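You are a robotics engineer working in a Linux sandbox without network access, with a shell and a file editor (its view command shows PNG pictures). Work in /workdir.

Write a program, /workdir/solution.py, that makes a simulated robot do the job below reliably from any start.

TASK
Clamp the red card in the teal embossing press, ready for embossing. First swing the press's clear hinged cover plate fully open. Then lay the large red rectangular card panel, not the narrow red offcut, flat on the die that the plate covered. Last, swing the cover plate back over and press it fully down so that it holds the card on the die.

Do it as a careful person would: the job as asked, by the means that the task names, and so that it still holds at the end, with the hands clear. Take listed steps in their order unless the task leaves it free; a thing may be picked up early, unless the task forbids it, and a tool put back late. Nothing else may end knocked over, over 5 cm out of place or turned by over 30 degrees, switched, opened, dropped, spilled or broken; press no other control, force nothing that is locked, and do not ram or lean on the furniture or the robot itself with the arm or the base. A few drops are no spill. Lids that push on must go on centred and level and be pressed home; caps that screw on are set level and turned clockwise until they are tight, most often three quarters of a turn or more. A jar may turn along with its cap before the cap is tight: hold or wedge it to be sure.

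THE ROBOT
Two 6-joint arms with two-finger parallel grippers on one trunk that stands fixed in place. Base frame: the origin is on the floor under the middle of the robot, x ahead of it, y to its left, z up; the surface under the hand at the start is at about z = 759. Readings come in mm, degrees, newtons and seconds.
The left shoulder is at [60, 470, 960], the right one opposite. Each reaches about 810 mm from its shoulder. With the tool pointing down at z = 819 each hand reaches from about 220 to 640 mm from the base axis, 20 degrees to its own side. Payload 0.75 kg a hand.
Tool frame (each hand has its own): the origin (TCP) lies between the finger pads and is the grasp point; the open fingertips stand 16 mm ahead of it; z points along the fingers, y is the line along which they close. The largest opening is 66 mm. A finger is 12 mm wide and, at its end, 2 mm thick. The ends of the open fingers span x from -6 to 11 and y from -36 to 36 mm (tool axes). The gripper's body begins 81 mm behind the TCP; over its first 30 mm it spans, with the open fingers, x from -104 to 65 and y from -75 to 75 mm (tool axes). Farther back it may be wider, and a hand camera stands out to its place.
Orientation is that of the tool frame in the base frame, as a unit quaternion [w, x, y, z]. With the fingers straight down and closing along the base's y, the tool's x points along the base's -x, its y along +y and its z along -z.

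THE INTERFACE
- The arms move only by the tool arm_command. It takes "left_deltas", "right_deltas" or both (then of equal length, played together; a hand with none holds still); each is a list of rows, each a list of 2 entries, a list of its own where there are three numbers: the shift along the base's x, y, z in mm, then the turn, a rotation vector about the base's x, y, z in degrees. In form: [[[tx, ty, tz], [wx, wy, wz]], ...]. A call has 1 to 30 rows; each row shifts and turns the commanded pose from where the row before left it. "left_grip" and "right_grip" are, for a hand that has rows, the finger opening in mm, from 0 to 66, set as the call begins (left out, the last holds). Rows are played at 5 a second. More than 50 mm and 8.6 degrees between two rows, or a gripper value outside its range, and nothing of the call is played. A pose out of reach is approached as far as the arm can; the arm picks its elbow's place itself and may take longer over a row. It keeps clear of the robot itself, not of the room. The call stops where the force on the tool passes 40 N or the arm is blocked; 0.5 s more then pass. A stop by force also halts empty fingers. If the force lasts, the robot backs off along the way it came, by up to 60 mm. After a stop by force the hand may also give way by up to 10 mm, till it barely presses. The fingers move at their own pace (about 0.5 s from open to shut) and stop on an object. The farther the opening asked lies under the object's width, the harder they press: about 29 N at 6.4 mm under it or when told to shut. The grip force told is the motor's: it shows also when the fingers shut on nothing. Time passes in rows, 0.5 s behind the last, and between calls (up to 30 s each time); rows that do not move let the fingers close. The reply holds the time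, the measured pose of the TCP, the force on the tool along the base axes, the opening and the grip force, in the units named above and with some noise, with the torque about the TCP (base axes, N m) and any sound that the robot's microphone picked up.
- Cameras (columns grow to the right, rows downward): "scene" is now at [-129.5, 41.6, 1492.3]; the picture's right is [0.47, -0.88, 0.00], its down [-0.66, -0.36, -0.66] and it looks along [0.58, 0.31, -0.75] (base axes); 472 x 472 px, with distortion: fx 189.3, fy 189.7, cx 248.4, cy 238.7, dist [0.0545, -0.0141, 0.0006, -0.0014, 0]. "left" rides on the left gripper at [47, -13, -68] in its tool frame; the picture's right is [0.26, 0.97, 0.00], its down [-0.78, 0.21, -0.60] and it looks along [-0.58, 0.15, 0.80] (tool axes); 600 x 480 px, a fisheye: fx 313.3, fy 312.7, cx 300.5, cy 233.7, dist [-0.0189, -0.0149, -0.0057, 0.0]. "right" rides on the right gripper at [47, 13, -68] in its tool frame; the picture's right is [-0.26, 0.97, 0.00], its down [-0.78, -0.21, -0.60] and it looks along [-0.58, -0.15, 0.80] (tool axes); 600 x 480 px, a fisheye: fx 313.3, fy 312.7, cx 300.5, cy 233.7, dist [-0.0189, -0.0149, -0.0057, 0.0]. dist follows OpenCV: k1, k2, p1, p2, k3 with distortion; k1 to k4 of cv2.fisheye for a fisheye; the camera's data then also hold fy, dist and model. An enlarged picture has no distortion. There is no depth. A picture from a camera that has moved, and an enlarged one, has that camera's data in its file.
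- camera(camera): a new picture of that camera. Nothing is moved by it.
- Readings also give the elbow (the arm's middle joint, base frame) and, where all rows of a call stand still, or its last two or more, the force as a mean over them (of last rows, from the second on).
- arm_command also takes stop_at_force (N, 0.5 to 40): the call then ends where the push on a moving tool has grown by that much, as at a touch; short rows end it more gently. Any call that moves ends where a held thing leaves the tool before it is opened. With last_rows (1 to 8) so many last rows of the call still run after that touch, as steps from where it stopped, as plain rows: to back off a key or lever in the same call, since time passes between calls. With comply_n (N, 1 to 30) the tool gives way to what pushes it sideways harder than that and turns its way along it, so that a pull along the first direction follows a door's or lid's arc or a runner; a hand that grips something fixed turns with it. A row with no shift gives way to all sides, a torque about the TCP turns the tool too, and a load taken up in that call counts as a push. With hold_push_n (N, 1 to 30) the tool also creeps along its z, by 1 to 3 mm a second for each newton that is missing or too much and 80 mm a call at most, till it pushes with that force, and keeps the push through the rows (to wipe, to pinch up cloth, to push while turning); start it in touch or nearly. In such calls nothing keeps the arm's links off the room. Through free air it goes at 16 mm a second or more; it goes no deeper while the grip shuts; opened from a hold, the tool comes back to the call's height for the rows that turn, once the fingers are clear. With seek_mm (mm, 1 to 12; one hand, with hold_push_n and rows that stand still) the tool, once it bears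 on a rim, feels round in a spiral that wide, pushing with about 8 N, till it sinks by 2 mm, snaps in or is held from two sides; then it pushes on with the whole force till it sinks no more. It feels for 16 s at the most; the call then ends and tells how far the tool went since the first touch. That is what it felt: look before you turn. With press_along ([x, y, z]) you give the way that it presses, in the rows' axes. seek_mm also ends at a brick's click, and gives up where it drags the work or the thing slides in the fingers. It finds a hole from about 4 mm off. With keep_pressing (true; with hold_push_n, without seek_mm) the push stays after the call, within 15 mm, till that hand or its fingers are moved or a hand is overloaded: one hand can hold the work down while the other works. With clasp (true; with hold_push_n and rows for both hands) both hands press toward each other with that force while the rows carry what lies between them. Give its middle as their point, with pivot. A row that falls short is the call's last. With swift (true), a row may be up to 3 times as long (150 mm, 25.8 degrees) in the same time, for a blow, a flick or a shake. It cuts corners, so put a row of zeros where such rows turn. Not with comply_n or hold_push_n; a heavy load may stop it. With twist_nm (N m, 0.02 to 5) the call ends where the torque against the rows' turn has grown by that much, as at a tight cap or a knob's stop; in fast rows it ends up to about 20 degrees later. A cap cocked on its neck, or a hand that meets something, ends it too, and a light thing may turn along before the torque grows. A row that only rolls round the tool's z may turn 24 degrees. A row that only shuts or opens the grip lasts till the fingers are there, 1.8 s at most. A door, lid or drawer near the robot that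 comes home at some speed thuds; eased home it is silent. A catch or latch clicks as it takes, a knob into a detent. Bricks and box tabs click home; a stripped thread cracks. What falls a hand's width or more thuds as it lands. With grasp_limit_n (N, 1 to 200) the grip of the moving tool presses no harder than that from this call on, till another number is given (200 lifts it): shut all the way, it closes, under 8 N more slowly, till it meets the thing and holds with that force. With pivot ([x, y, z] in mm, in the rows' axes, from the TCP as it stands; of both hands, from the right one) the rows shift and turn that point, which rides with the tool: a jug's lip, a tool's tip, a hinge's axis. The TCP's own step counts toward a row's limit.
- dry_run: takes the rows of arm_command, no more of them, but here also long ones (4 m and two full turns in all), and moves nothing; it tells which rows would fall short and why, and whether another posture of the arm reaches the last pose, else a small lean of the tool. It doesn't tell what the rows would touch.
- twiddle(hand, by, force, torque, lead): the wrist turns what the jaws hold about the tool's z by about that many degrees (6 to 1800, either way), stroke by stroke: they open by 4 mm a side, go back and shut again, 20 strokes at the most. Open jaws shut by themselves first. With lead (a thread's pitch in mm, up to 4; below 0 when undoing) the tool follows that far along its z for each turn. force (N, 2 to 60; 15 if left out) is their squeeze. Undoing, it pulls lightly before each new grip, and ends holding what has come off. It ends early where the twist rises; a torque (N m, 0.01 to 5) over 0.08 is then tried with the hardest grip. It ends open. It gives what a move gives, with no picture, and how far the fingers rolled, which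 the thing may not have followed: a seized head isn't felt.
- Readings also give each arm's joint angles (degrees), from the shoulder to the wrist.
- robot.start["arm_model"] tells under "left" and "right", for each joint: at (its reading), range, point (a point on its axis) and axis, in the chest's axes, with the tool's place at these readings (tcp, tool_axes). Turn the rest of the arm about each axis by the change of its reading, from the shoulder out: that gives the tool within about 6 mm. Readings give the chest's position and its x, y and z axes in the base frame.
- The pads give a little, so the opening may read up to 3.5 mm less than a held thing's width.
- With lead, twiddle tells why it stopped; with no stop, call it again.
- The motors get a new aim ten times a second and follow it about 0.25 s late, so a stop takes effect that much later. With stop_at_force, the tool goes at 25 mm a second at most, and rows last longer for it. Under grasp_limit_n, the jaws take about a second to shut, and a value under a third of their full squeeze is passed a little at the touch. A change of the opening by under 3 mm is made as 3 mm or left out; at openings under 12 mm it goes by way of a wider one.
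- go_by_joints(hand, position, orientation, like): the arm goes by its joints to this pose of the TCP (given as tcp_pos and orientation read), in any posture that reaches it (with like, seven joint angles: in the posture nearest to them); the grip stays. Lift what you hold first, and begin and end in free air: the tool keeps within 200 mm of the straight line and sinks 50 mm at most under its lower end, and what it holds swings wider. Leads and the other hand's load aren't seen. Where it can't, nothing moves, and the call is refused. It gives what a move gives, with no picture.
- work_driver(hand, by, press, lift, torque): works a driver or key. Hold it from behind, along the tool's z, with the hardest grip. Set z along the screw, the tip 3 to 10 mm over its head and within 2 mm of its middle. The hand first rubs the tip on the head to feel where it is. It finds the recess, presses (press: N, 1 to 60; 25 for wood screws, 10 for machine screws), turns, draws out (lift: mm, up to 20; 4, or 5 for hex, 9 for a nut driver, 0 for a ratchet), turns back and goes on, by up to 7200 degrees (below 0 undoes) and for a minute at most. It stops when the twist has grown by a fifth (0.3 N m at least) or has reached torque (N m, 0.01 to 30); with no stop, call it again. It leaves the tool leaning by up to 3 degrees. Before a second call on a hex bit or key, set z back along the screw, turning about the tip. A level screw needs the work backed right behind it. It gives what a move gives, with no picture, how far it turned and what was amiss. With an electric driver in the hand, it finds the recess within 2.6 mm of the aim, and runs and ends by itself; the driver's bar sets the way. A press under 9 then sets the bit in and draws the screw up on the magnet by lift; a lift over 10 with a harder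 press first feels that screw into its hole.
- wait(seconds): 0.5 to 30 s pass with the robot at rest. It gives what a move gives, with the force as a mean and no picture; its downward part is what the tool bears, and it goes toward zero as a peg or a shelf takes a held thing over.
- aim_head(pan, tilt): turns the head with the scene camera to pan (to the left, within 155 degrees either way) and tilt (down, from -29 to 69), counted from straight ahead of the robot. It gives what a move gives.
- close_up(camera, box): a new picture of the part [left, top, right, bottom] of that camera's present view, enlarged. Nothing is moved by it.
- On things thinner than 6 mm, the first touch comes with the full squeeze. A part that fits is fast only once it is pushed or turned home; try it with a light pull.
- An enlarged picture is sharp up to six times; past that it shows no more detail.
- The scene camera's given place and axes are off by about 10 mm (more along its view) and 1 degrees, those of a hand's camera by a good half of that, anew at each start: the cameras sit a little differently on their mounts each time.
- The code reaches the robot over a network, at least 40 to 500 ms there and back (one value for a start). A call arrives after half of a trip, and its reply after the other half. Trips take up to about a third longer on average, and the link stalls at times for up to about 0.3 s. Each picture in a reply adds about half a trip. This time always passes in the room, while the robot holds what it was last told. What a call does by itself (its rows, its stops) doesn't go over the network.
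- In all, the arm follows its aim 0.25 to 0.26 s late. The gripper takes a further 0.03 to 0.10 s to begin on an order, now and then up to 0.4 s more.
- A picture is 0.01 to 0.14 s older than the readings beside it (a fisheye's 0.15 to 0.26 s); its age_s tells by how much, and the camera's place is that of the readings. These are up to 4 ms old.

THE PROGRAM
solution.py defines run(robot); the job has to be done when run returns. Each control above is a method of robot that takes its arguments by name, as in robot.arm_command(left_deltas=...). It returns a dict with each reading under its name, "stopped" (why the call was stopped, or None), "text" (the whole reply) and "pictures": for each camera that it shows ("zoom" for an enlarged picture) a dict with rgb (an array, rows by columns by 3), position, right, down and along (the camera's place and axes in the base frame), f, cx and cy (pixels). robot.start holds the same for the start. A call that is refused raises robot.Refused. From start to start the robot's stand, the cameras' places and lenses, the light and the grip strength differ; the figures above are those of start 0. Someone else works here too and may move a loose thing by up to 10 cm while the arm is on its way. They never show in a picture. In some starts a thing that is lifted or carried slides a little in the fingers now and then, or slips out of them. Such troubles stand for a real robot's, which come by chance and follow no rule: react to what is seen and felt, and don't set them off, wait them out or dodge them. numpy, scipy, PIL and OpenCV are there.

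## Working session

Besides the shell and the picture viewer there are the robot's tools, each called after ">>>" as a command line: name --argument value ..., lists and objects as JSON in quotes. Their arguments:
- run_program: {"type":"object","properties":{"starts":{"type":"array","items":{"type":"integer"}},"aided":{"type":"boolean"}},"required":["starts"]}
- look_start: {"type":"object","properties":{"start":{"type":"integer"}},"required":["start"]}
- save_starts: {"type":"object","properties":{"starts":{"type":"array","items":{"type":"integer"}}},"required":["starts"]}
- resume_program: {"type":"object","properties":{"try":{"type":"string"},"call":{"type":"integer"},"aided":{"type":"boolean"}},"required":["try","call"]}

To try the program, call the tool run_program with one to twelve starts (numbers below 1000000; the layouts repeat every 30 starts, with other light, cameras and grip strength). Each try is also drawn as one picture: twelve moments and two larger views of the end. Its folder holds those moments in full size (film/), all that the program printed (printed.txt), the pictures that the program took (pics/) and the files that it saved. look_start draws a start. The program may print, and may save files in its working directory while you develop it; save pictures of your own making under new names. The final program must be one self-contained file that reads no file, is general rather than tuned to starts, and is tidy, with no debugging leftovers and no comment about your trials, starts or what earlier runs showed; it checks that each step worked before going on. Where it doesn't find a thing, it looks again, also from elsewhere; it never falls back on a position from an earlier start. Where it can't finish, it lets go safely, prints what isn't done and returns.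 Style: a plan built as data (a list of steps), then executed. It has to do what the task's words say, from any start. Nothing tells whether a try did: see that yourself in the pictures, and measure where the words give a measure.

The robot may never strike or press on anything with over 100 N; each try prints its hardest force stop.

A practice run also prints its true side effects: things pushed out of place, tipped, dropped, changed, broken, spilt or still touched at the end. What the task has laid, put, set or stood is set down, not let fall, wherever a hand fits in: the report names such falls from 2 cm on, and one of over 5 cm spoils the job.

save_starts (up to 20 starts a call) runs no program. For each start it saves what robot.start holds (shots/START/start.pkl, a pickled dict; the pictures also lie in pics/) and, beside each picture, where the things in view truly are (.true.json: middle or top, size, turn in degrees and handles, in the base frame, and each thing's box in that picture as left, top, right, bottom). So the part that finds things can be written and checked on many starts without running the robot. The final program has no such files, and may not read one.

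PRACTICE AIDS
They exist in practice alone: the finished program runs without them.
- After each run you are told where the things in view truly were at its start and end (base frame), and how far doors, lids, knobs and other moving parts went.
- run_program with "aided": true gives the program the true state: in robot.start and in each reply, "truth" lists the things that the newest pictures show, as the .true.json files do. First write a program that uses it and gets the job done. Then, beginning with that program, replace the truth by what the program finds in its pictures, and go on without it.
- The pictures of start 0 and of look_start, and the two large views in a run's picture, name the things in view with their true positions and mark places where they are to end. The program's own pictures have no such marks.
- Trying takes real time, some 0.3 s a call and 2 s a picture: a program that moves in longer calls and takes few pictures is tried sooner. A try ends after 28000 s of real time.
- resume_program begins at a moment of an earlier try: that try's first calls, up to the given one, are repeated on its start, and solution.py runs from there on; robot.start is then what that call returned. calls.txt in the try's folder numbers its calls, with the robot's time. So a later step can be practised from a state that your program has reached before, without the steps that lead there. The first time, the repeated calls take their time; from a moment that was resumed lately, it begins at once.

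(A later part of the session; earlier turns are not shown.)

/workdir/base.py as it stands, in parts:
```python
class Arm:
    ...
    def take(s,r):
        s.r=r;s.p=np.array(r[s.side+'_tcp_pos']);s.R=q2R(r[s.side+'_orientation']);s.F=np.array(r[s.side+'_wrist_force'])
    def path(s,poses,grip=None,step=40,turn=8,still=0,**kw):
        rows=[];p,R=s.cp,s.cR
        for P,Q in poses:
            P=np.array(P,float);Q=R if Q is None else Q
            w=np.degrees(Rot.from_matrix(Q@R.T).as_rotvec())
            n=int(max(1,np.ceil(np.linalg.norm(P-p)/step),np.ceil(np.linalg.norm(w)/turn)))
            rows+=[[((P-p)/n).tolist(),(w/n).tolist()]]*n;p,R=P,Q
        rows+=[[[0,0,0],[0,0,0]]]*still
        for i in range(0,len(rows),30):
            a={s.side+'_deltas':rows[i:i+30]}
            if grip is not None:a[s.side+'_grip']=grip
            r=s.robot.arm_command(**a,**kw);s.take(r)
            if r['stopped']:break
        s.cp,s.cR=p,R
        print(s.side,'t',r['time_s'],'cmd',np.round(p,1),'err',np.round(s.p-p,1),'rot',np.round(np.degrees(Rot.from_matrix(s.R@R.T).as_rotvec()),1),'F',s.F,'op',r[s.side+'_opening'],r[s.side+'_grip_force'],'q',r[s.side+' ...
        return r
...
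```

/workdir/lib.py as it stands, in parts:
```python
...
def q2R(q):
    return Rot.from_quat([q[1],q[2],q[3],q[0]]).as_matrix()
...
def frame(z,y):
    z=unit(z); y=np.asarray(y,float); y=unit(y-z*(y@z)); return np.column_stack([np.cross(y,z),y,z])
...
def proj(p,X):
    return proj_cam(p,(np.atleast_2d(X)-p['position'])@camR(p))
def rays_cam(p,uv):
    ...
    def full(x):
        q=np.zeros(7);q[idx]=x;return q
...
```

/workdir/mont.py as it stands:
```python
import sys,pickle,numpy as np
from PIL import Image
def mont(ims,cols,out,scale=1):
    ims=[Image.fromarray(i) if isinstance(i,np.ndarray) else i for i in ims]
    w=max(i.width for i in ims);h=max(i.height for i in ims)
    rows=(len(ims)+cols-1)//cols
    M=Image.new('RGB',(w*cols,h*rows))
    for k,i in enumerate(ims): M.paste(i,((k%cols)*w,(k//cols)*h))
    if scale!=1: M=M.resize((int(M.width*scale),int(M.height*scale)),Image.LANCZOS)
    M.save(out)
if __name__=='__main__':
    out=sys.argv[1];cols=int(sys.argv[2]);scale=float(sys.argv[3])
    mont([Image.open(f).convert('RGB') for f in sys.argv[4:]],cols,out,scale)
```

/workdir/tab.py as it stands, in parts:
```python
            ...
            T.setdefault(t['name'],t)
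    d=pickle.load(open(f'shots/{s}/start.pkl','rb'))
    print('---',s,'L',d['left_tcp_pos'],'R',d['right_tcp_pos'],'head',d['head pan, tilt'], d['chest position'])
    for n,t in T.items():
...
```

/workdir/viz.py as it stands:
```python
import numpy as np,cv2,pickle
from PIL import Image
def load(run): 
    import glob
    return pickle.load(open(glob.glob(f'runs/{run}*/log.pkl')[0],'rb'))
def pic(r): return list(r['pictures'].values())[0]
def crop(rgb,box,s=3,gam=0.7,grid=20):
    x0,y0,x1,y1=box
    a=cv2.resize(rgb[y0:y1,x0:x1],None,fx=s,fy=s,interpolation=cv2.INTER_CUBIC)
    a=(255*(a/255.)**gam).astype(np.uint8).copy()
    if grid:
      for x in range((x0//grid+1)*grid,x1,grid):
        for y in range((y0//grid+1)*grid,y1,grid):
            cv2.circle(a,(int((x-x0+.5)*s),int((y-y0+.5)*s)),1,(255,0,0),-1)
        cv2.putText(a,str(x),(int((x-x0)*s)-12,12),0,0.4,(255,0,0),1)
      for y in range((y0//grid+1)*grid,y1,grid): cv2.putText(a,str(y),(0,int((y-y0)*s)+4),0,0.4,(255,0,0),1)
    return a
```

View /workdir/pics/m.png

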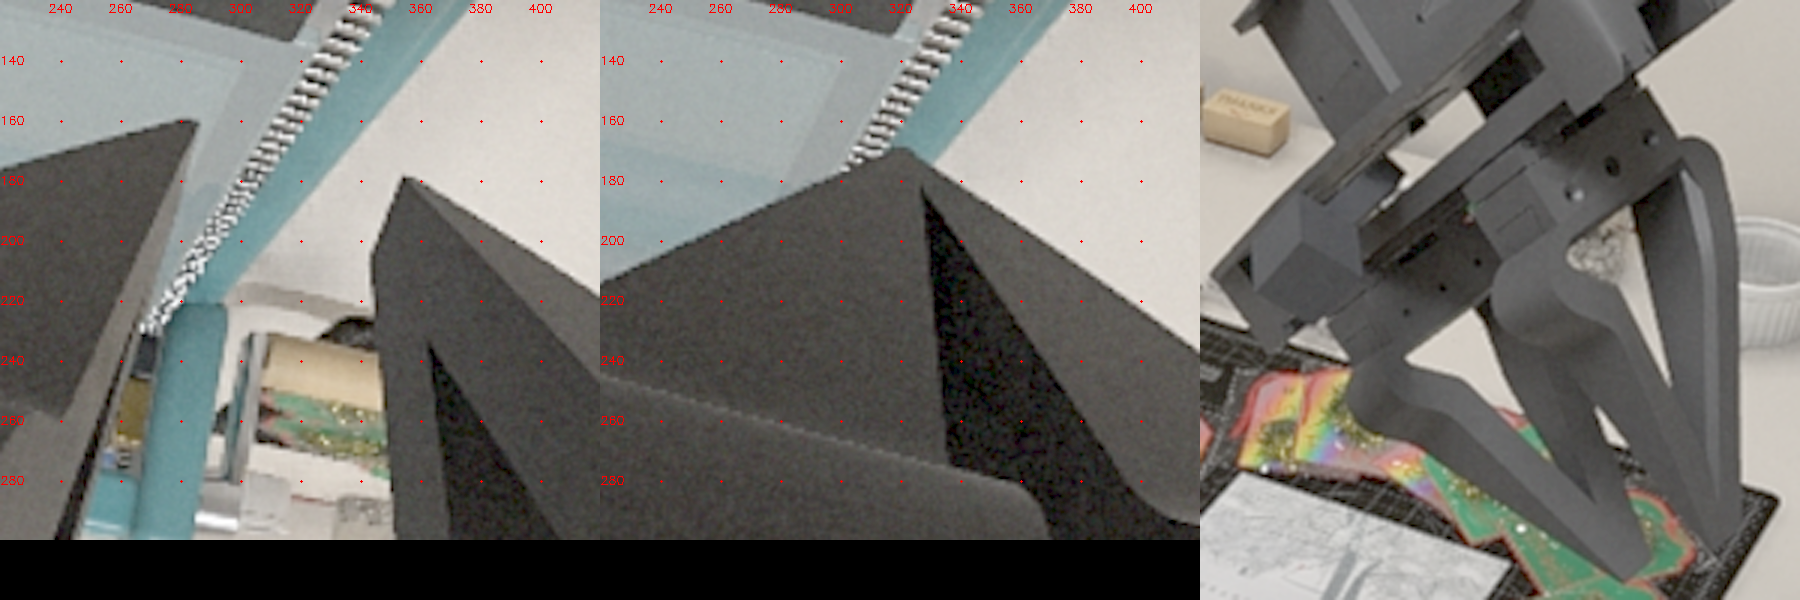

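```bash
mkdir -p /workdir/src; cd /workdir; cat > src/a_geometry.py <<'E'
import itertools
from dataclasses import dataclass

import cv2
import numpy as np
from scipy.optimize import least_squares
from scipy.spatial.transform import Rotation


# ---------------------------------------------------------------- geometry (mm, degrees)

def vec(*values):
    return np.array(values, float)


def unit(v):
    v = np.asarray(v, float)
    return v / np.maximum(np.linalg.norm(v, axis=-1, keepdims=True), 1e-9)


def turn(rotvec):
    return Rotation.from_rotvec(np.radians(rotvec)).as_matrix()


def rotvec_of(matrix):
    return np.degrees(Rotation.from_matrix(matrix).as_rotvec())


@dataclass
class Pose:
    p: np.ndarray
    R: np.ndarray

    def __matmul__(self, other):
        return Pose(self.p + self.R @ other.p, self.R @ other.R)

    def __call__(self, points):
        return np.asarray(points, float) @ self.R.T + self.p

    def inverse(self):
        return Pose(-self.R.T @ self.p, self.R.T)

    def shifted(self, shift):
        return Pose(self.p + shift, self.R)

    def turned(self, rotvec, pivot):
        rotation = turn(rotvec)
        return Pose(pivot + rotation @ (self.p - pivot), rotation @ self.R)

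    @property
    def yaw(self):
        return np.degrees(np.arctan2(self.R[1, 0], self.R[0, 0]))

    @property
    def tilt(self):
        return np.degrees(np.arccos(np.clip(self.R[2, 2], -1, 1)))


def level_pose(position, yaw=0.0):
    return Pose(np.array(position, float), turn([0, 0, yaw]))


def hand_axes(yaw, pitch, roll):
    """Fingers pointing along yaw and pitch (down); with roll 0 they close sideways."""
    level = np.array([[0, 0, 1], [0, 1, 0], [-1, 0, 0]], float)
    return turn([0, 0, yaw]) @ turn([0, pitch, 0]) @ level @ turn([0, 0, roll])
E
cat > src/b_vision.py <<'E'


# ---------------------------------------------------------------- pictures and outline fitting

DARK, LIGHT, RED, TEAL = range(4)


class View:
    """A picture with its camera; its colours are balanced so that the desk is white."""

    def __init__(self, picture):
        u, _, vt = np.linalg.svd(np.column_stack([picture[k] for k in ("right", "down", "along")]))
        self.camera = Pose(np.array(picture["position"], float), u @ vt)
        self.focal = vec(picture["f"], picture.get("fy", picture["f"]))
        self.centre = vec(picture["cx"], picture["cy"])
        self.fisheye = picture.get("model") == "fisheye"
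        self.dist = np.zeros(5)
        self.dist[:len(picture.get("dist", []))] = picture.get("dist", [])
        self.size = vec(*picture["rgb"].shape[1::-1])
        self.blind = lambda points: np.zeros(len(points), bool)
        rgb = picture["rgb"].astype(np.float32)
        lowest = rgb.min(axis=2)
        white = np.median(rgb[lowest >= np.percentile(lowest, 85)], axis=0)
        self.rgb = cv2.GaussianBlur(rgb / np.maximum(white, 1), (0, 0), 0.7)
        light, red = self.rgb.mean(axis=2), self.rgb[..., 0] - self.rgb[..., 1]
        self.layers = [-light, light, 1.5 * red, -2.5 * red]

    def project(self, points):
        x, y, z = self.camera.inverse()(np.atleast_2d(points)).T
        k = self.dist
        if self.fisheye:
            radius = np.maximum(np.hypot(x, y), 1e-9)
            a = np.minimum(np.arctan2(radius, z), 1.3)
            scale = a * (1 + k[0] * a ** 2 + k[1] * a ** 4 + k[2] * a ** 6 + k[3] * a ** 8) / radius
            x, y = x * scale, y * scale
        else:
            x, y = x / np.maximum(z, 1), y / np.maximum(z, 1)
            r2 = np.minimum(x * x + y * y, 3)
            scale = 1 + k[0] * r2 + k[1] * r2 ** 2 + k[4] * r2 ** 3
            x, y = (x * scale + 2 * k[2] * x * y + k[3] * (r2 + 2 * x * x),
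                    y * scale + k[2] * (r2 + 2 * y * y) + 2 * k[3] * x * y)
        return np.column_stack([x, y]) * self.focal + self.centre

    def on_level(self, pixels, height):
        """The points at the given height that these pixels show."""
        pixels = np.asarray(pixels, float).reshape(-1, 1, 2)
        matrix = np.array([[self.focal[0], 0, self.centre[0]], [0, self.focal[1], self.centre[1]], [0, 0, 1]])
        if self.fisheye:
            flat = cv2.fisheye.undistortPoints(pixels, matrix, self.dist[:4])
        else:
            flat = cv2.undistortPoints(pixels, matrix, self.dist)
        rays = np.column_stack([flat.reshape(-1, 2), np.ones(len(pixels))]) @ self.camera.R.T
        return self.camera.p + rays * ((height - self.camera.p[2]) / rays[:, 2:])

    def shows(self, points):
        pixels = self.project(points)
        inside = np.all((pixels > 5) & (pixels < self.size - 6), axis=1)
        if self.fisheye:
            inside &= np.linalg.norm(pixels - self.centre, axis=1) < 290
        return inside & ~self.blind(points)

    def values(self, layer, pixels, blur=0.0):
        image = cv2.GaussianBlur(self.layers[layer], (0, 0), blur) if blur else self.layers[layer]
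        grid = pixels.reshape(len(pixels), -1, 2).astype(np.float32)
        found = cv2.remap(image, grid, None, cv2.INTER_LINEAR, borderMode=cv2.BORDER_REPLICATE)
        return found.reshape(pixels.shape[:-1])


@dataclass
class Outline:
    """Points on a thing's edges: the edge's direction, its inner side and what that side looks like."""
    points: np.ndarray
    along: np.ndarray
    inward: np.ndarray
    layer: np.ndarray

    def __getitem__(self, keep):
        return Outline(self.points[keep], self.along[keep], self.inward[keep], self.layer[keep])

    def __add__(self, other):
        return Outline(*(np.concatenate([a, b]) for a, b in zip(vars(self).values(), vars(other).values())))

    def __len__(self):
        return len(self.points)


def joined(outlines):
    return sum(outlines[1:], outlines[0])


def edge(start, end, inward, layer, step=3.0):
    start, end = np.array(start, float), np.array(end, float)
    count = max(2, int(np.linalg.norm(end - start) / step))
    points = start + np.outer((np.arange(count) + 0.5) / count, end - start)
    return Outline(points, np.tile(unit(end - start), (count, 1)), np.tile(unit(inward), (count, 1)),
                   np.full(count, layer))


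def rectangle(half_x, half_y, height, layer, step=3.0):
    corners = [vec(sx * half_x, sy * half_y, height) for sx, sy in ((-1, -1), (1, -1), (1, 1), (-1, 1))]
    return joined([edge(a, b, np.cross([0, 0, 1], b - a), layer, step)
                   for a, b in zip(corners, corners[1:] + corners[:1])])


def box_silhouette(box, eye, layer, step=3.0, radius=0.0):
    """The edges that bound a box, rounded by radius, as seen from eye."""
    low, high = np.array(box[0], float) + radius, np.array(box[1], float) - radius
    edges = []
    for axis, side_a, side_b in itertools.product(range(3), (-1, 1), (-1, 1)):
        a, b = (axis + 1) % 3, (axis + 2) % 3
        start = low.copy()
        start[a], start[b] = (high if side_a > 0 else low)[a], (high if side_b > 0 else low)[b]
        if (side_a * (eye[a] - start[a]) > 0) == (side_b * (eye[b] - start[b]) > 0):
            continue
        end = start.copy()
        end[axis] = high[axis]
        inward = unit(np.cross(end - start, eye - start))
        inward *= np.sign(inward @ ((low + high) / 2 - start))
        edges.append(edge(start - radius * inward, end - radius * inward, inward, layer, step))
    return joined(edges)


def behind_box(points, eye, box):
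    """Which points the box hides from eye."""
    rays = points - eye
    rays[np.abs(rays) < 1e-6] = 1e-6
    first, second = (np.array(box[0]) - eye) / rays, (np.array(box[1]) - eye) / rays
    enter, leave = np.minimum(first, second).max(axis=1), np.maximum(first, second).min(axis=1)
    return (enter < leave) & (enter < 1) & (leave > 0)


def in_picture(view, outline, pose):
    """The outline's pixels, and there the picture's directions along it and into the thing."""
    pixels = view.project(pose(outline.points))
    along = unit(view.project(pose(outline.points + outline.along)) - pixels)
    across = along[:, ::-1] * [1, -1]
    inward = view.project(pose(outline.points + outline.inward)) - pixels
    return pixels, along, across * np.where(np.sum(across * inward, axis=1) < 0, -1, 1)[:, None]


def find_edges(view, outline, pose, reach):
    """For each outline point the nearest clear edge across it: its pixel, normal and contrast."""
    pixels, along, across = in_picture(view, outline, pose)
    steps = np.arange(-reach - 1.5, reach + 1.6, 0.5)
    grid = (pixels[:, None, None] + across[:, None, None] * steps[None, :, None, None]
            + along[:, None, None] * vec(-2, -1, 0, 1, 2)[None, None, :, None])
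    profile = np.zeros(grid.shape[:2])
    for layer in np.unique(outline.layer):
        rows = outline.layer == layer
        profile[rows] = view.values(layer, grid[rows]).mean(axis=2)
    rise, steps = profile[:, 4:] - profile[:, :-4], steps[2:-2]
    middle = rise[:, 1:-1]
    peaks = np.where((middle >= rise[:, :-2]) & (middle >= rise[:, 2:]), middle, 0)
    best = np.argmax(peaks * np.exp(-0.5 * (steps[1:-1] / reach) ** 2), axis=1)
    rows = np.arange(len(best))
    before, top, after = (rise[rows, best + i] for i in range(3))
    offset = steps[best + 1] + np.clip(0.25 * (before - after) / np.minimum(before - 2 * top + after, -1e-6), -.5, .5)
    return pixels + across * offset[:, None], across, peaks[rows, best]


def coarse_match(view, outline, pose, reach):
    """Where the outline's pixels go when it is shifted, turned and scaled to the best match."""
    pixels, _, across = in_picture(view, outline, pose)
    middle = pixels.mean(axis=0)
    shifts = np.array(list(itertools.product(np.arange(-reach, reach + 1, 3.0), repeat=2)))
    width, height = view.size.astype(int)
    slopes = np.zeros((len(view.layers), height, width, 2), np.float32)
    for layer in np.unique(outline.layer):
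        soft = cv2.GaussianBlur(view.layers[layer], (0, 0), 2.5)
        slopes[layer] = np.dstack(np.gradient(soft)[::-1])
    best, best_score = pixels, -np.inf
    for angle, scale in itertools.product((-6, -3, 0, 3, 6), (0.92, 0.96, 1, 1.04, 1.08)):
        moved = middle + scale * (pixels - middle) @ turn([0, 0, angle])[:2, :2].T
        at = np.clip(np.rint(moved[None] + shifts[:, None]).astype(int), 0, [width - 1, height - 1])
        rise = np.sum(slopes[outline.layer[None], at[..., 1], at[..., 0]] * across, axis=2)
        scores = np.tanh(rise / 0.03).mean(axis=1) - 0.02 * np.sum(shifts ** 2, axis=1) / reach ** 2
        if scores.max() > best_score:
            best, best_score = moved + shifts[scores.argmax()], scores.max()
    return best


def fit(view, outline_from, guess, pivot, spread, search=0.0):
    """Fits a thing's outline to a picture; returns its pose and the share of the outline that matches.

    outline_from gives the outline as seen from a place in the thing's frame. spread holds how far
    the guess may be off: shifts along, and turns about, the base's axes through pivot.
    """
    def posed(x):
        return guess.turned(x[3:] * spread[3:], pivot).shifted(x[:3] * spread[:3])

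    def visible(x):
        outline = outline_from(posed(x).inverse()(view.camera.p))
        return outline[view.shows(posed(x)(outline.points))]

    def solve(x, outline, pixels, normals, weights, slack):
        def misfit(y):
            return np.sum((view.project(posed(y)(outline.points)) - pixels) * normals, axis=1)
        for _ in range(4):
            miss = misfit(x)
            slope = np.column_stack([(misfit(x + 1e-3 * e) - miss) / 1e-3 for e in np.eye(6)])
            w = weights / (1 + (miss / slack) ** 2) ** 2
            x = x - np.linalg.solve(slope.T @ (slope * w[:, None]) + np.eye(6), slope.T @ (w * miss) + x)
        return x, misfit(x)

    spread, x = np.array(spread, float), np.zeros(6)
    outline = visible(x)
    if search and len(outline) >= 20:
        outline = outline[::max(1, len(outline) // 150)]
        pixels = coarse_match(view, outline, guess, search)
        normals = in_picture(view, outline, guess)[2]
        x, _ = solve(x, outline, pixels, normals, np.full(len(outline), 0.03), 1e3)
    for reach in (10, 7, 5, 4, 3, 3):
        outline = visible(x)
        if len(outline) < 20:
            return guess, 0.0
        pixels, normals, contrast = find_edges(view, outline, posed(x), reach)
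        x, miss = solve(x, outline, pixels, normals, np.clip(contrast / 0.1, 0, 1) ** 2, reach / 2)
    return posed(x), float(np.mean((np.abs(miss) < 1.5) & (contrast > 0.015)))
E
cat > fing.py <<'E'
exec(open('src/a_geometry.py').read());exec(open('src/b_vision.py').read())
import pickle,viz
from lib import q2R
from mont import mont
np.set_printoptions(precision=2,suppress=True,linewidth=150)
def fingers(S,o):
    xa,xb,dy,kb,kyb,ko,kyo,xo,yo=S
    E=[]
    for s in(-1,1):
        A=vec(xa,s*(o/2+dy),16);B=vec(xb,s*(o/2+dy),16);O=vec(xo,s*(o/2+dy+yo),16)
        d=vec(kb,s*kyb,-1);e=vec(ko,s*kyo,-1)
        E+=[edge(A+(B-A)*.12,A+(B-A)*.88,[0,0,-1],DARK,.8),edge(B+2*d,B+50*d,[1,s*1.,0],DARK,2),edge(O+2*e,O+28*e,[-1,0,-1],DARK,1.5)]
    return joined(E)
D=[]
for s in range(30):
    d=pickle.load(open(f'shots/{s}/start.pkl','rb'))
    for h in('left','right'): D.append((View(d['pictures'][h]),Pose(np.array(d[h+'_tcp_pos']),q2R(d[h+'_orientation'])),d[h+'_opening'],d['pictures'][h]['rgb']))
L=viz.load('004')
extra=[(View(viz.pic(L[i][1])),Pose(np.array(L[i][1]['left_tcp_pos']),q2R(L[i][1]['left_orientation'])),L[i][1]['left_opening'],None) for i in(8,11,13)]
def local(v,T):
    v.camera=T.inverse()@v.camera
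for v,T,o,_ in D+extra: local(v,T)
I=Pose(np.zeros(3),np.eye(3))
S=np.array([5.5,-5.5,0,-.16,.1,.25,.4,5.5,2])
for it in range(4):
    obs=[];X=[];Q=[]
    for v,T,o,_ in D:
        P,q=fit(v,lambda e:fingers(S,o),I,v.camera.p,[5,5,5,1,1,1],search=50);Q.append(q)
        X.append(np.r_[P(v.camera.p)-v.camera.p,rotvec_of(P.R)])
    X=np.array(X);print(it,np.round(Q,2).min(),np.median(Q),X.mean(0),X.std(0))
    items=[(v,o,i) for i,(v,T,o,_) in enumerate(D) if Q[i]>np.percentile(Q,20)]+[(v,o,0) for v,T,o,_ in extra[:2]]
    def pose(v,x): return I.turned(x[3:],v.camera.p).shifted(x[:3])
    for v,o,i in items:
        ol=fingers(S,o);px,n,c=find_edges(v,ol,pose(v,X[i]),6 if it<2 else 3);obs.append((px,n,np.clip(c/.1,0,1)*v.shows(pose(v,X[i])(ol.points)),len(ol)))
    def res(z):
        s=z[:9];x=z[9:].reshape(-1,6);r=[(x/[5,5,5,.6,.6,.6]).ravel(),(s-S)*.1]
        for (v,o,i),(px,n,w,k) in zip(items,obs):
            xa,xb,dy,kb,kyb,ko,kyo,xo,yo=s
            ol=fingers(S,o);p2=fingers_fixed(s,o)
            r.append(w*np.sum((v.project(pose(v,x[i])(p2))-px)*n,1))
        return np.concatenate(r)
    cnt=None
    def fingers_fixed(s,o):
        base=fingers(S,o).points;out=base.copy()
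        for j in range(9):
            e=S.copy();e[j]+=1e-6;out+=(fingers(e,o).points-base)/1e-6*(s[j]-S[j])
        return out
    import functools
    cache={}
    def fingers_fixed(s,o):
        if o not in cache:
            base=fingers(S,o).points;cache[o]=(base,np.stack([(fingers(S+1e-6*e,o).points-base)/1e-6 for e in np.eye(9)],-1))
        b,J=cache[o];return b+J@(s-S)
    def res(z):
        s=z[:9];x=z[9:].reshape(-1,6);r=[(x/[5,5,5,.6,.6,.6]).ravel(),(s-S)*.1]
        for (v,o,i),(px,n,w,k) in zip(items,obs): r.append(w*np.sum((v.project(pose(v,x[i])(fingers_fixed(s,o)))-px)*n,1))
        return np.concatenate(r)
    from scipy.sparse import lil_matrix
    z0=np.r_[S,X.ravel()];m=len(res(z0));sp=lil_matrix((m,len(z0)),dtype=int)
    for j in range(360): sp[j,9+j]=1
    sp[360:,:9]=1;r0=369
    for (v,o,i),ob in zip(items,obs): sp[r0:r0+ob[3],9+6*i:15+6*i]=1;r0+=ob[3]
    sol=least_squares(res,z0,jac_sparsity=sp,loss='soft_l1',x_scale='jac',max_nfev=25);S=sol.x[:9];print(S,np.median(abs(sol.fun)))
print(X[:8],np.round(Q,2))
ims=[]
for i in(0,1,np.argmin(Q)):
    v,T,o,rgb=D[i];a=rgb.copy()
    for u in v.project(pose(v,X[i])(fingers(S,o).points)): cv2.circle(a,tuple(np.rint(u).astype(int)),1,(255,255,0),-1)
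    ims.append(a)
mont(ims,3,'pics/m.png')
E
time python3 fing.py
```

```text
Traceback (most recent call last):
  File "/workdir/fing.py", line 19, in <module>
    extra=[(View(viz.pic(L[i][1])),Pose(np.array(L[i][1]['left_tcp_pos']),q2R(L[i][1]['left_orientation'])),L[i][1]['left_opening'],None) for i in(8,11,13)]
                                                 ~~~~~~~^^^^^^^^^^^^^^^^
KeyError: 'left_tcp_pos'

real	0m2.169s
user	0m1.648s
sys	0m0.591s
```

View /workdir/pics/m.png

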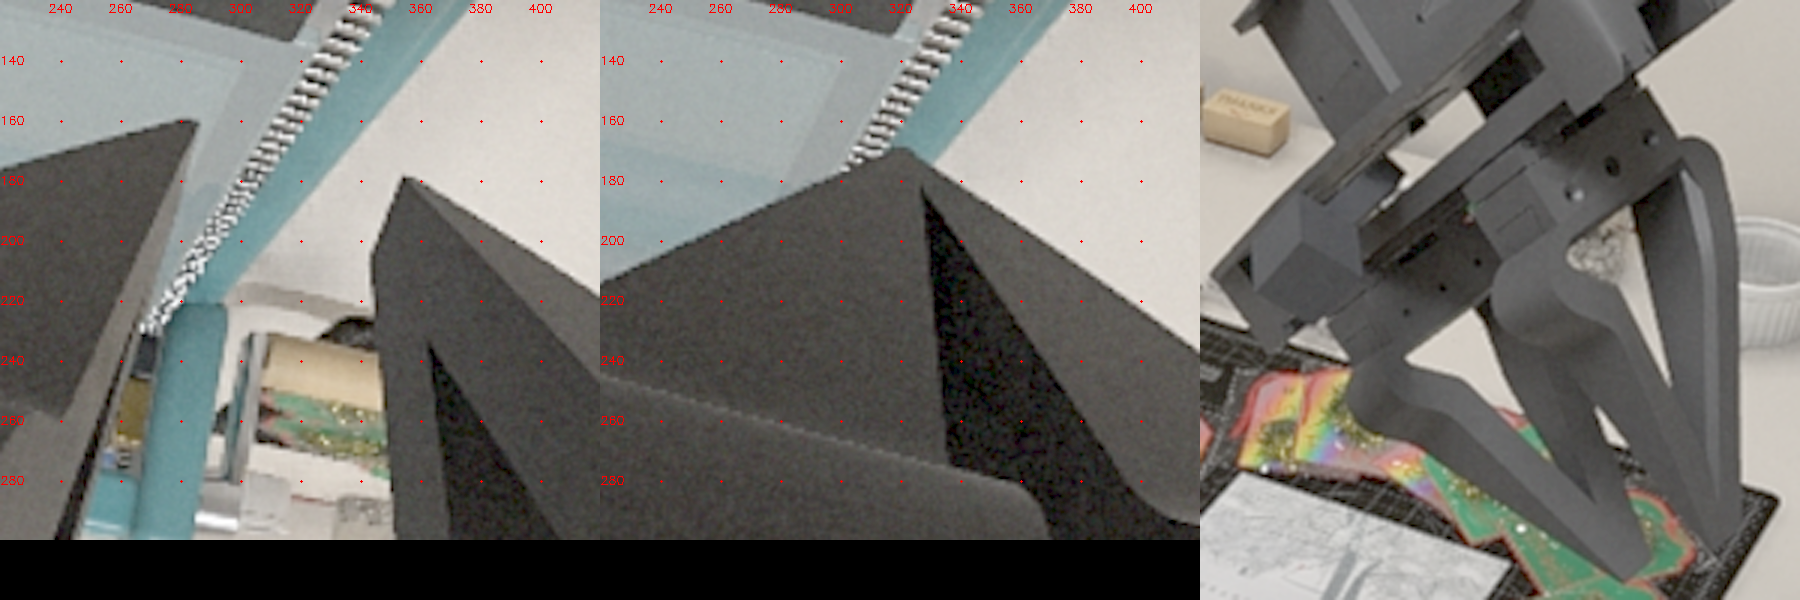

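```bash
cd /workdir; python3 -c "
from viz import *
r=load('004')[8][1];print(r.keys(),r['text'])"; sed -i "s/L\[i\]\[1\]\['left_/L[i-1][1]['left_/g" fing.py; time python3 fing.py
```

```text
dict_keys(['stopped', 'text', 'taken', 'truth', 'pictures']) taken
0 0.49 0.7924528301886793 [-0.02 -0.79 -0.02 -0.27  1.86 -0.2 ] [4.41 6.7  4.98 3.58 0.66 1.98]
[ 3.98 -4.31  0.81 -0.12  0.02  0.22  0.39  7.38 -0.08] 0.1665380612211077
1 0.58 0.8163265306122449 [-0.47 -0.24  3.23 -0.04  0.59  0.02] [4.03 3.53 5.04 1.12 1.28 0.82]
[22.11 -4.46  0.9  -0.17  0.03  0.22  0.38  7.41 -0.51] 0.2525875835561146
2 0.41 0.7425373134328359 [-1.31  0.18  3.66 -0.09  1.1   0.18] [4.36 3.89 4.61 1.6  0.6  0.71]
[24.9  -1.97 -0.61 -0.35  0.1   0.19  0.46  7.62  2.35] 0.08375070382483019
3 0.4 0.7681159420289855 [ 0.51  0.14 -0.1  -0.01  0.31  0.11] [4.47 4.26 4.3  0.63 0.41 0.53]
[28.47 -1.89 -0.07 -0.35  0.1   0.21  0.42  7.9   2.39] 0.07882645280089065
[[ 5.58  2.51 -4.23  0.12  0.47  0.32]
 [ 1.63  0.59 -0.53 -0.02  0.6  -0.61]
 [-3.56  6.7   4.78  0.42  0.52 -0.14]
 [-2.77 -8.2  -3.66  0.1   0.93  0.09]
 [ 6.15 -4.95 -3.08 -0.88  0.46  0.65]
 [ 0.03 -1.13 -1.52 -0.14  0.08  0.3 ]
 [ 6.42 -4.17 -1.01 -1.43 -0.55  1.6 ]
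 [ 8.25 -0.2  -2.71 -0.2   0.61  0.26]] [0.81 0.77 0.76 0.78 0.72 0.77 0.62 0.75 0.79 0.77 0.8  0.78 0.77 0.76 0.54 0.77 0.73 0.78 0.72 0.78 0.83 0.78 0.72 0.77 0.62 0.75 0.75 0.77 0.71
 0.8  0.72 0.78 0.75 0.76 0.76 0.77 0.7  0.77 0.73 0.78 0.74 0.77 0.78 0.77 0.72 0.77 0.53 0.77 0.7  0.77 0.4  0.78 0.75 0.78 0.76 0.77 0.82 0.85
 0.78 0.75]
real	0m47.300s
user	0m46.726s
sys	0m0.628s
```

```bash
cd /workdir; sed -i 's/A=vec(xa,s/A=vec(xo,s/; s/^S=np.array.*/S=np.array([8,-1.9,0,-.35,.1,.21,.42,7.9,2.4])/; s/range(4):$/range(3):/' fing.py; python3 fing.py
```

```text
0 0.52 0.9764150943396226 [-0.64  0.15  1.19  0.07  0.42  0.11] [4.56 4.42 4.49 0.44 0.39 0.55]
[ 8.   -1.61 -0.08 -0.36  0.1   0.21  0.42  8.17  2.27] 0.07849858432718668
1 0.52 0.9716981132075472 [-0.09  0.18  1.27  0.08 -0.06  0.11] [4.54 4.4  4.47 0.42 0.36 0.57]
[ 8.   -1.64 -0.07 -0.36  0.1   0.21  0.42  8.14  2.28] 0.07582464761379452
2 0.52 0.9716981132075472 [-0.07  0.18  1.27  0.08 -0.06  0.11] [4.54 4.4  4.47 0.42 0.36 0.57]
[ 8.   -1.68 -0.08 -0.36  0.1   0.2   0.42  8.14  2.13] 0.0699538471424111
[[ 5.08  2.72 -2.77  0.1   0.04  0.35]
 [ 1.12  0.42  0.99 -0.01  0.16 -0.63]
 [-4.1   7.03  6.48  0.38  0.05 -0.05]
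 [-3.24 -8.6  -2.09  0.1   0.45 -0.01]
 [ 6.33 -5.97 -6.61 -0.15  0.52  0.36]
 [-0.48 -1.37 -0.01 -0.12 -0.36  0.25]
 [ 5.44 -3.05  0.27 -1.01 -0.6   1.88]
 [ 7.73 -0.38 -1.33 -0.18  0.23  0.25]] [0.92 1.   0.91 1.   0.95 1.   0.61 0.97 0.92 1.   0.95 1.   0.92 0.99 0.69 1.   0.91 1.   0.95 1.   0.96 1.   0.88 1.   0.8  0.98 0.95 1.   0.85
 0.98 0.93 1.   0.98 1.   0.96 1.   0.91 1.   0.92 1.   0.8  1.   0.95 1.   0.95 1.   0.95 0.97 0.85 1.   0.52 0.99 0.94 1.   0.92 1.   0.92 1.
 0.97 0.98]
```

View /workdir/pics/m.png

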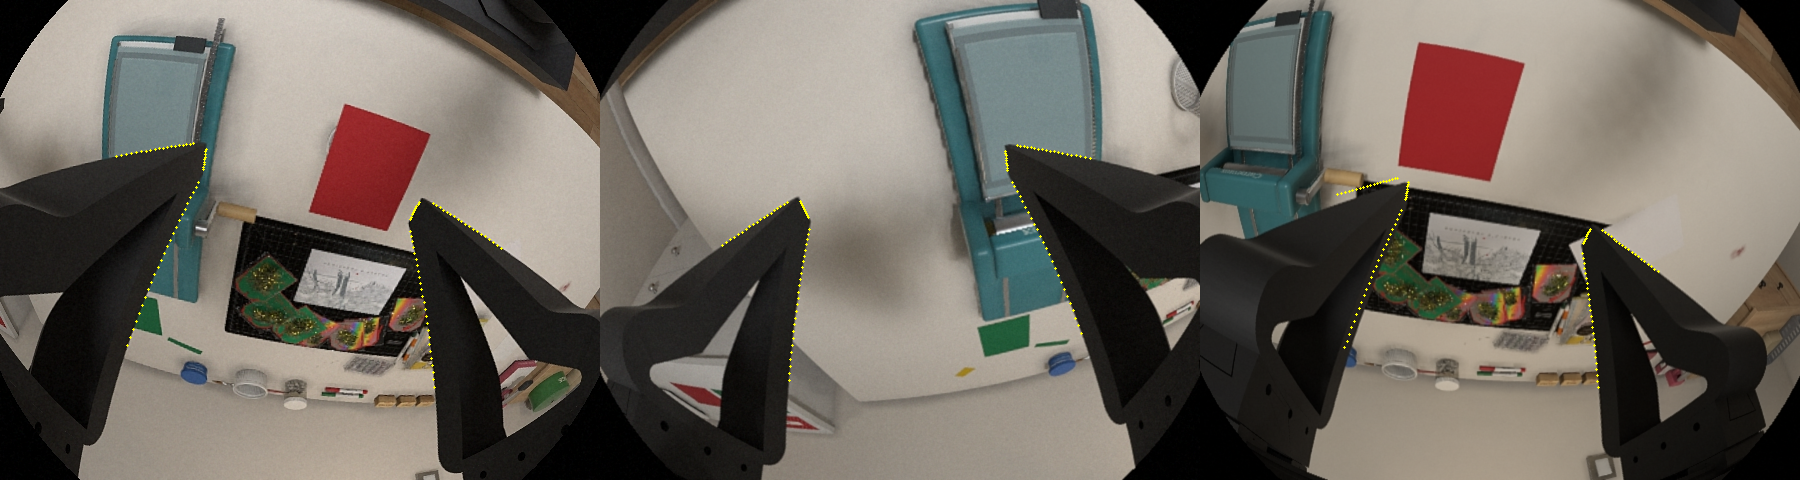

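```bash
cd /workdir; cat > dev.py <<'E'
exec(open('src/a_geometry.py').read());exec(open('src/b_vision.py').read())
import pickle,viz,json,glob
from mont import mont
np.set_printoptions(precision=2,suppress=True,linewidth=150)
I=Pose(np.zeros(3),np.eye(3))
def overlay(rgb,v,ol,P,s=1,gam=.7):
    a=cv2.resize((255*(rgb/255.)**gam).astype(np.uint8),None,fx=s,fy=s,interpolation=cv2.INTER_CUBIC)
    ol=ol[v.shows(P(ol.points))]
    if len(ol)==0: return a
    px,n,c=find_edges(v,ol,P,3);u0=v.project(P(ol.points));ok=(np.linalg.norm(px-u0,axis=1)<1.5)&(c>.015)
    for u,k in zip(u0,ok): cv2.circle(a,tuple(np.rint((u+.5)*s-.5).astype(int)),1,(255,255,0) if k else (255,0,255),-1)
    return a
def refine(make,S0,items,its=3,prior=2.0):
    """items: (view,pose); make(S,eye,ref)->outline with counts fixed by ref"""
    names=list(S0);S=np.array([S0[k] for k in names],float);Sp=S.copy()
    for it in range(its):
        obs=[]
        for v,P in items:
            eye=P.inverse()(v.camera.p);ol,keep=make(dict(zip(names,S)),eye)
            J=[]
            for e in np.eye(len(S)):
                o2=make(dict(zip(names,S+1e-7*e)),eye)[0]
                J.append((o2.points-ol.points)/1e-7 if len(o2)==len(ol) else 0*ol.points)
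            keep&=v.shows(P(ol.points));J=np.stack(J,-1)[keep];ol=ol[keep]
            px,n,c=find_edges(v,ol,P,5 if it<its-2 else 3);obs.append((ol,J,px,n,np.clip(c/.1,0,1)))
        ns=len(S);H=np.zeros((ns+6*len(items),)*2);g=np.zeros(len(H));ms=[]
        for i,((v,P),(ol,J,px,n,w)) in enumerate(zip(items,obs)):
            f=lambda x,ds:np.sum((v.project(P.turned(x[3:],P.p).shifted(x[:3])(ol.points+J@ds))-px)*n,1)
            m=f(np.zeros(6),np.zeros(ns));A=np.column_stack([(f(np.zeros(6),1e-3*e)-m)/1e-3 for e in np.eye(ns)]+[(f(1e-3*e,np.zeros(ns))-m)/1e-3 for e in np.eye(6)])
            W=w**2/(1+(m/2)**2)**2;ix=np.r_[np.arange(ns),ns+6*i+np.arange(6)];H[np.ix_(ix,ix)]+=A.T@(A*W[:,None]);g[ix]+=A.T@(W*m);ms.append(np.median(abs(m)))
        H[np.arange(ns),np.arange(ns)]+=1/prior**2;g[:ns]+=(S-Sp)/prior**2;H+=np.eye(len(H))*1e-3
        d=-np.linalg.solve(H,g);S=S+d[:ns]
        items=[(v,P.turned(x[3:],P.p).shifted(x[:3])) for (v,P),x in zip(items,d[ns:].reshape(-1,6))]
    print(np.round(ms,2));return {k:round(float(s),2) for k,s in zip(names,S)},items
E
cat > pm.py <<'E'
from dev import *
def make(S,eye):
    g=type('G',(),S)
    TAB=((g.tx0,g.ty0,g.tz0),(g.tx1,g.ty1,g.tz1));BASE=((g.ax,-g.ay,g.az0),(353,g.ay,g.az1));BED=((-g.bx,-g.by,g.bz0),(g.bx,g.by,g.bz1))
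    HOUS=((78,-98,-40),(175,98,73));RACK=((-137,65,-15),(120,75,-4))
    tab=box_silhouette(TAB,eye,DARK,1.5,.5);base=box_silhouette(BASE,eye,TEAL,4,g.ar);bed=box_silhouette(BED,eye,RED,3,1.0)
    die=rectangle(72,56,0,LIGHT,4);mat=rectangle(g.mx,g.my,g.mz,DARK,4);mat=mat[abs(mat.along[:,1])>.5]
    ol=tab+base+bed+die+mat
    keep=np.r_[np.ones(len(tab),bool),base.points[:,0]<70,abs(bed.along[:,1])>.5,np.ones(len(die)+len(mat),bool)]
    keep&=~behind_box(ol.points,eye,HOUS)&~behind_box(ol.points,eye,RACK)
    keep[len(tab):]&=~behind_box(ol.points[len(tab):],eye,(vec(*TAB[0])-1.5,vec(*TAB[1])+1.5))
    keep[len(tab):len(tab)+len(base)]&=~behind_box(base.points,eye,((-97,-70,-12),(97,68,6)))
    return ol,keep
S=dict(tx0=-106,tx1=-87,ty0=20,ty1=60,tz0=.3,tz1=4.3,ax=-103,ay=88,az0=-37,az1=-13,ar=6,bx=95,by=66,bz0=-11,bz1=-2,mx=80,my=63,mz=-1)
def outl(e):
    o,k=make(S,e);return o[k]
L=dict(viz.load('005'));L4=viz.load('004')
pics=[(viz.pic(L4[2][1]),None),(viz.pic(L4[5][1]),viz.pic(L4[6][1])),(viz.pic(L4[8][1]),viz.pic(L4[9][1]))]+[(viz.pic(L[k]),viz.pic(L[k+'z'])) for k in('top','pre','side')]
G=level_pose([405,70,799])
for rep in range(2):
    items=[];rg=[]
    for p,z in pics:
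        v=View(p);P,q=fit(v,outl,G,G([-100,40,50]),[10,10,10,3,3,3],search=45);print(round(q,2),P.p-G.p,rotvec_of(P.R));items.append((v,P));rg.append(p['rgb'])
        if z: items.append((View(z),P));rg.append(z['rgb'])
    for s in range(0,30,2):
        d=pickle.load(open(f'shots/{s}/start.pkl','rb'));g=level_pose([t for t in json.load(open(f'shots/{s}/pics/000_scene.true.json'))['things'] if t['name'].startswith('die')][0]['top'])
        v=View(d['pictures']['right']);P,q=fit(v,outl,g,np.array(d['right_tcp_pos']),[10,10,10,3,3,3],search=45)
        if rep: print(s,round(q,2),P(g.inverse()(d['right_tcp_pos']))-d['right_tcp_pos'],rotvec_of(P.R))
        if q>.55: items.append((v,P));rg.append(d['pictures']['right']['rgb'])
    S,items=refine(make,S,items,8);print(S)
mont([overlay(rg[i],items[i][0],outl(items[i][1].inverse()(items[i][0].camera.p)),items[i][1]) for i in(0,3,4,7,9,12)],3,'pics/m.png')
E
time python3 pm.py
```

```text
0.65 [-12.1  -23.53  28.88] [ 1.4  -6.92 -0.66]
0.53 [-5.28 -6.23 12.96] [ 1.23 -3.86 -2.12]
0.66 [-12.88 -16.59   5.12] [ 0.19 -1.79 -2.61]
0.75 [ 0.01 -1.34  2.38] [ 5.32 -3.4  -1.31]
0.83 [-17.58 -20.01   7.67] [ 2.18 -2.23 -3.16]
0.91 [-12.12   1.07  -4.88] [ 2.26 -1.74 -1.95]
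[0.8  0.25 0.24 0.25 0.31 0.22 0.18 0.15 0.15 0.36 0.34 0.16 0.18 0.11 0.28 0.24 0.18 0.11 0.28 0.13 0.15 0.16 0.16 0.12 0.11 0.16]
{'tx0': -106.23, 'tx1': -86.67, 'ty0': 20.29, 'ty1': 60.22, 'tz0': 0.94, 'tz1': 4.64, 'ax': -103.0, 'ay': 91.01, 'az0': -35.36, 'az1': -13.39, 'ar': 6.0, 'bx': 95.6, 'by': 65.99, 'bz0': -10.71, 'bz1': -3.47, 'mx': 80.12, 'my': 62.99, 'mz': -0.46}
0.92 [  0.77 -22.67   0.03] [-0.35  0.41 -1.18]
0.74 [-3.08 -6.28  5.8 ] [ 0.56 -2.71 -1.79]
0.83 [-13.49 -17.65   4.2 ] [-0.31 -1.23 -3.12]
0.81 [ 0.27 -0.83  2.02] [ 1.21 -2.49 -0.99]
0.99 [-16.5  -20.82   4.77] [ 0.36 -1.37 -3.25]
0.97 [-10.99  -1.6   -7.44] [ 1.22 -2.42 -1.97]
0 0.91 [-1.23 -5.3  -2.04] [-0.04  2.83  1.62]
2 0.92 [ 2.6  -4.35 -5.48] [-2.53 -1.9   0.3 ]
4 0.92 [ 0.99  7.53 -5.15] [-0.35 -3.31 -0.3 ]
6 0.88 [-5.55  7.39  4.55] [ 2.32  0.82 -2.87]
8 0.88 [-7.64 -5.02 -3.93] [-0.4  -2.29  4.9 ]
10 0.9 [ 3.41  0.51 -4.26] [-3.92 -4.12  1.12]
12 0.94 [ 7.51  6.94 -1.42] [-2.85 -2.41 -0.93]
14 0.93 [-7.79  2.07  1.6 ] [-1.54 -0.6  -1.06]
16 0.92 [-4.38  0.23 -3.56] [ 3.53  1.2  -5.18]
18 0.94 [ 3.09 -2.52 -6.57] [0.02 0.25 0.08]
20 0.94 [ 1.41 -2.15 -6.98] [0.49 2.17 1.86]
22 0.9 [ 0.12 -3.11 -6.54] [-1.67 -1.2  -0.89]
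24 0.92 [  3.47  11.63 -10.58] [-0.69 -2.37  1.  ]
26 0.96 [ 3.56  3.98 -1.73] [0.23 0.76 0.49]
28 0.94 [ 0.54 -7.21 -5.91] [ 3.82  3.55 -4.05]
[0.18 0.25 0.29 0.28 0.25 0.23 0.15 0.14 0.14 0.36 0.34 0.15 0.18 0.11 0.27 0.23 0.18 0.09 0.28 0.11 0.15 0.13 0.15 0.11 0.11 0.15]
{'tx0': -106.21, 'tx1': -86.68, 'ty0': 20.29, 'ty1': 60.17, 'tz0': 0.83, 'tz1': 4.57, 'ax': -103.0, 'ay': 91.08, 'az0': -34.83, 'az1': -13.67, 'ar': 6.0, 'bx': 95.58, 'by': 65.96, 'bz0': -10.71, 'bz1': -4.06, 'mx': 80.12, 'my': 62.98, 'mz': -0.44}
real	0m26.777s
user	0m26.673s
sys	0m0.252s
```

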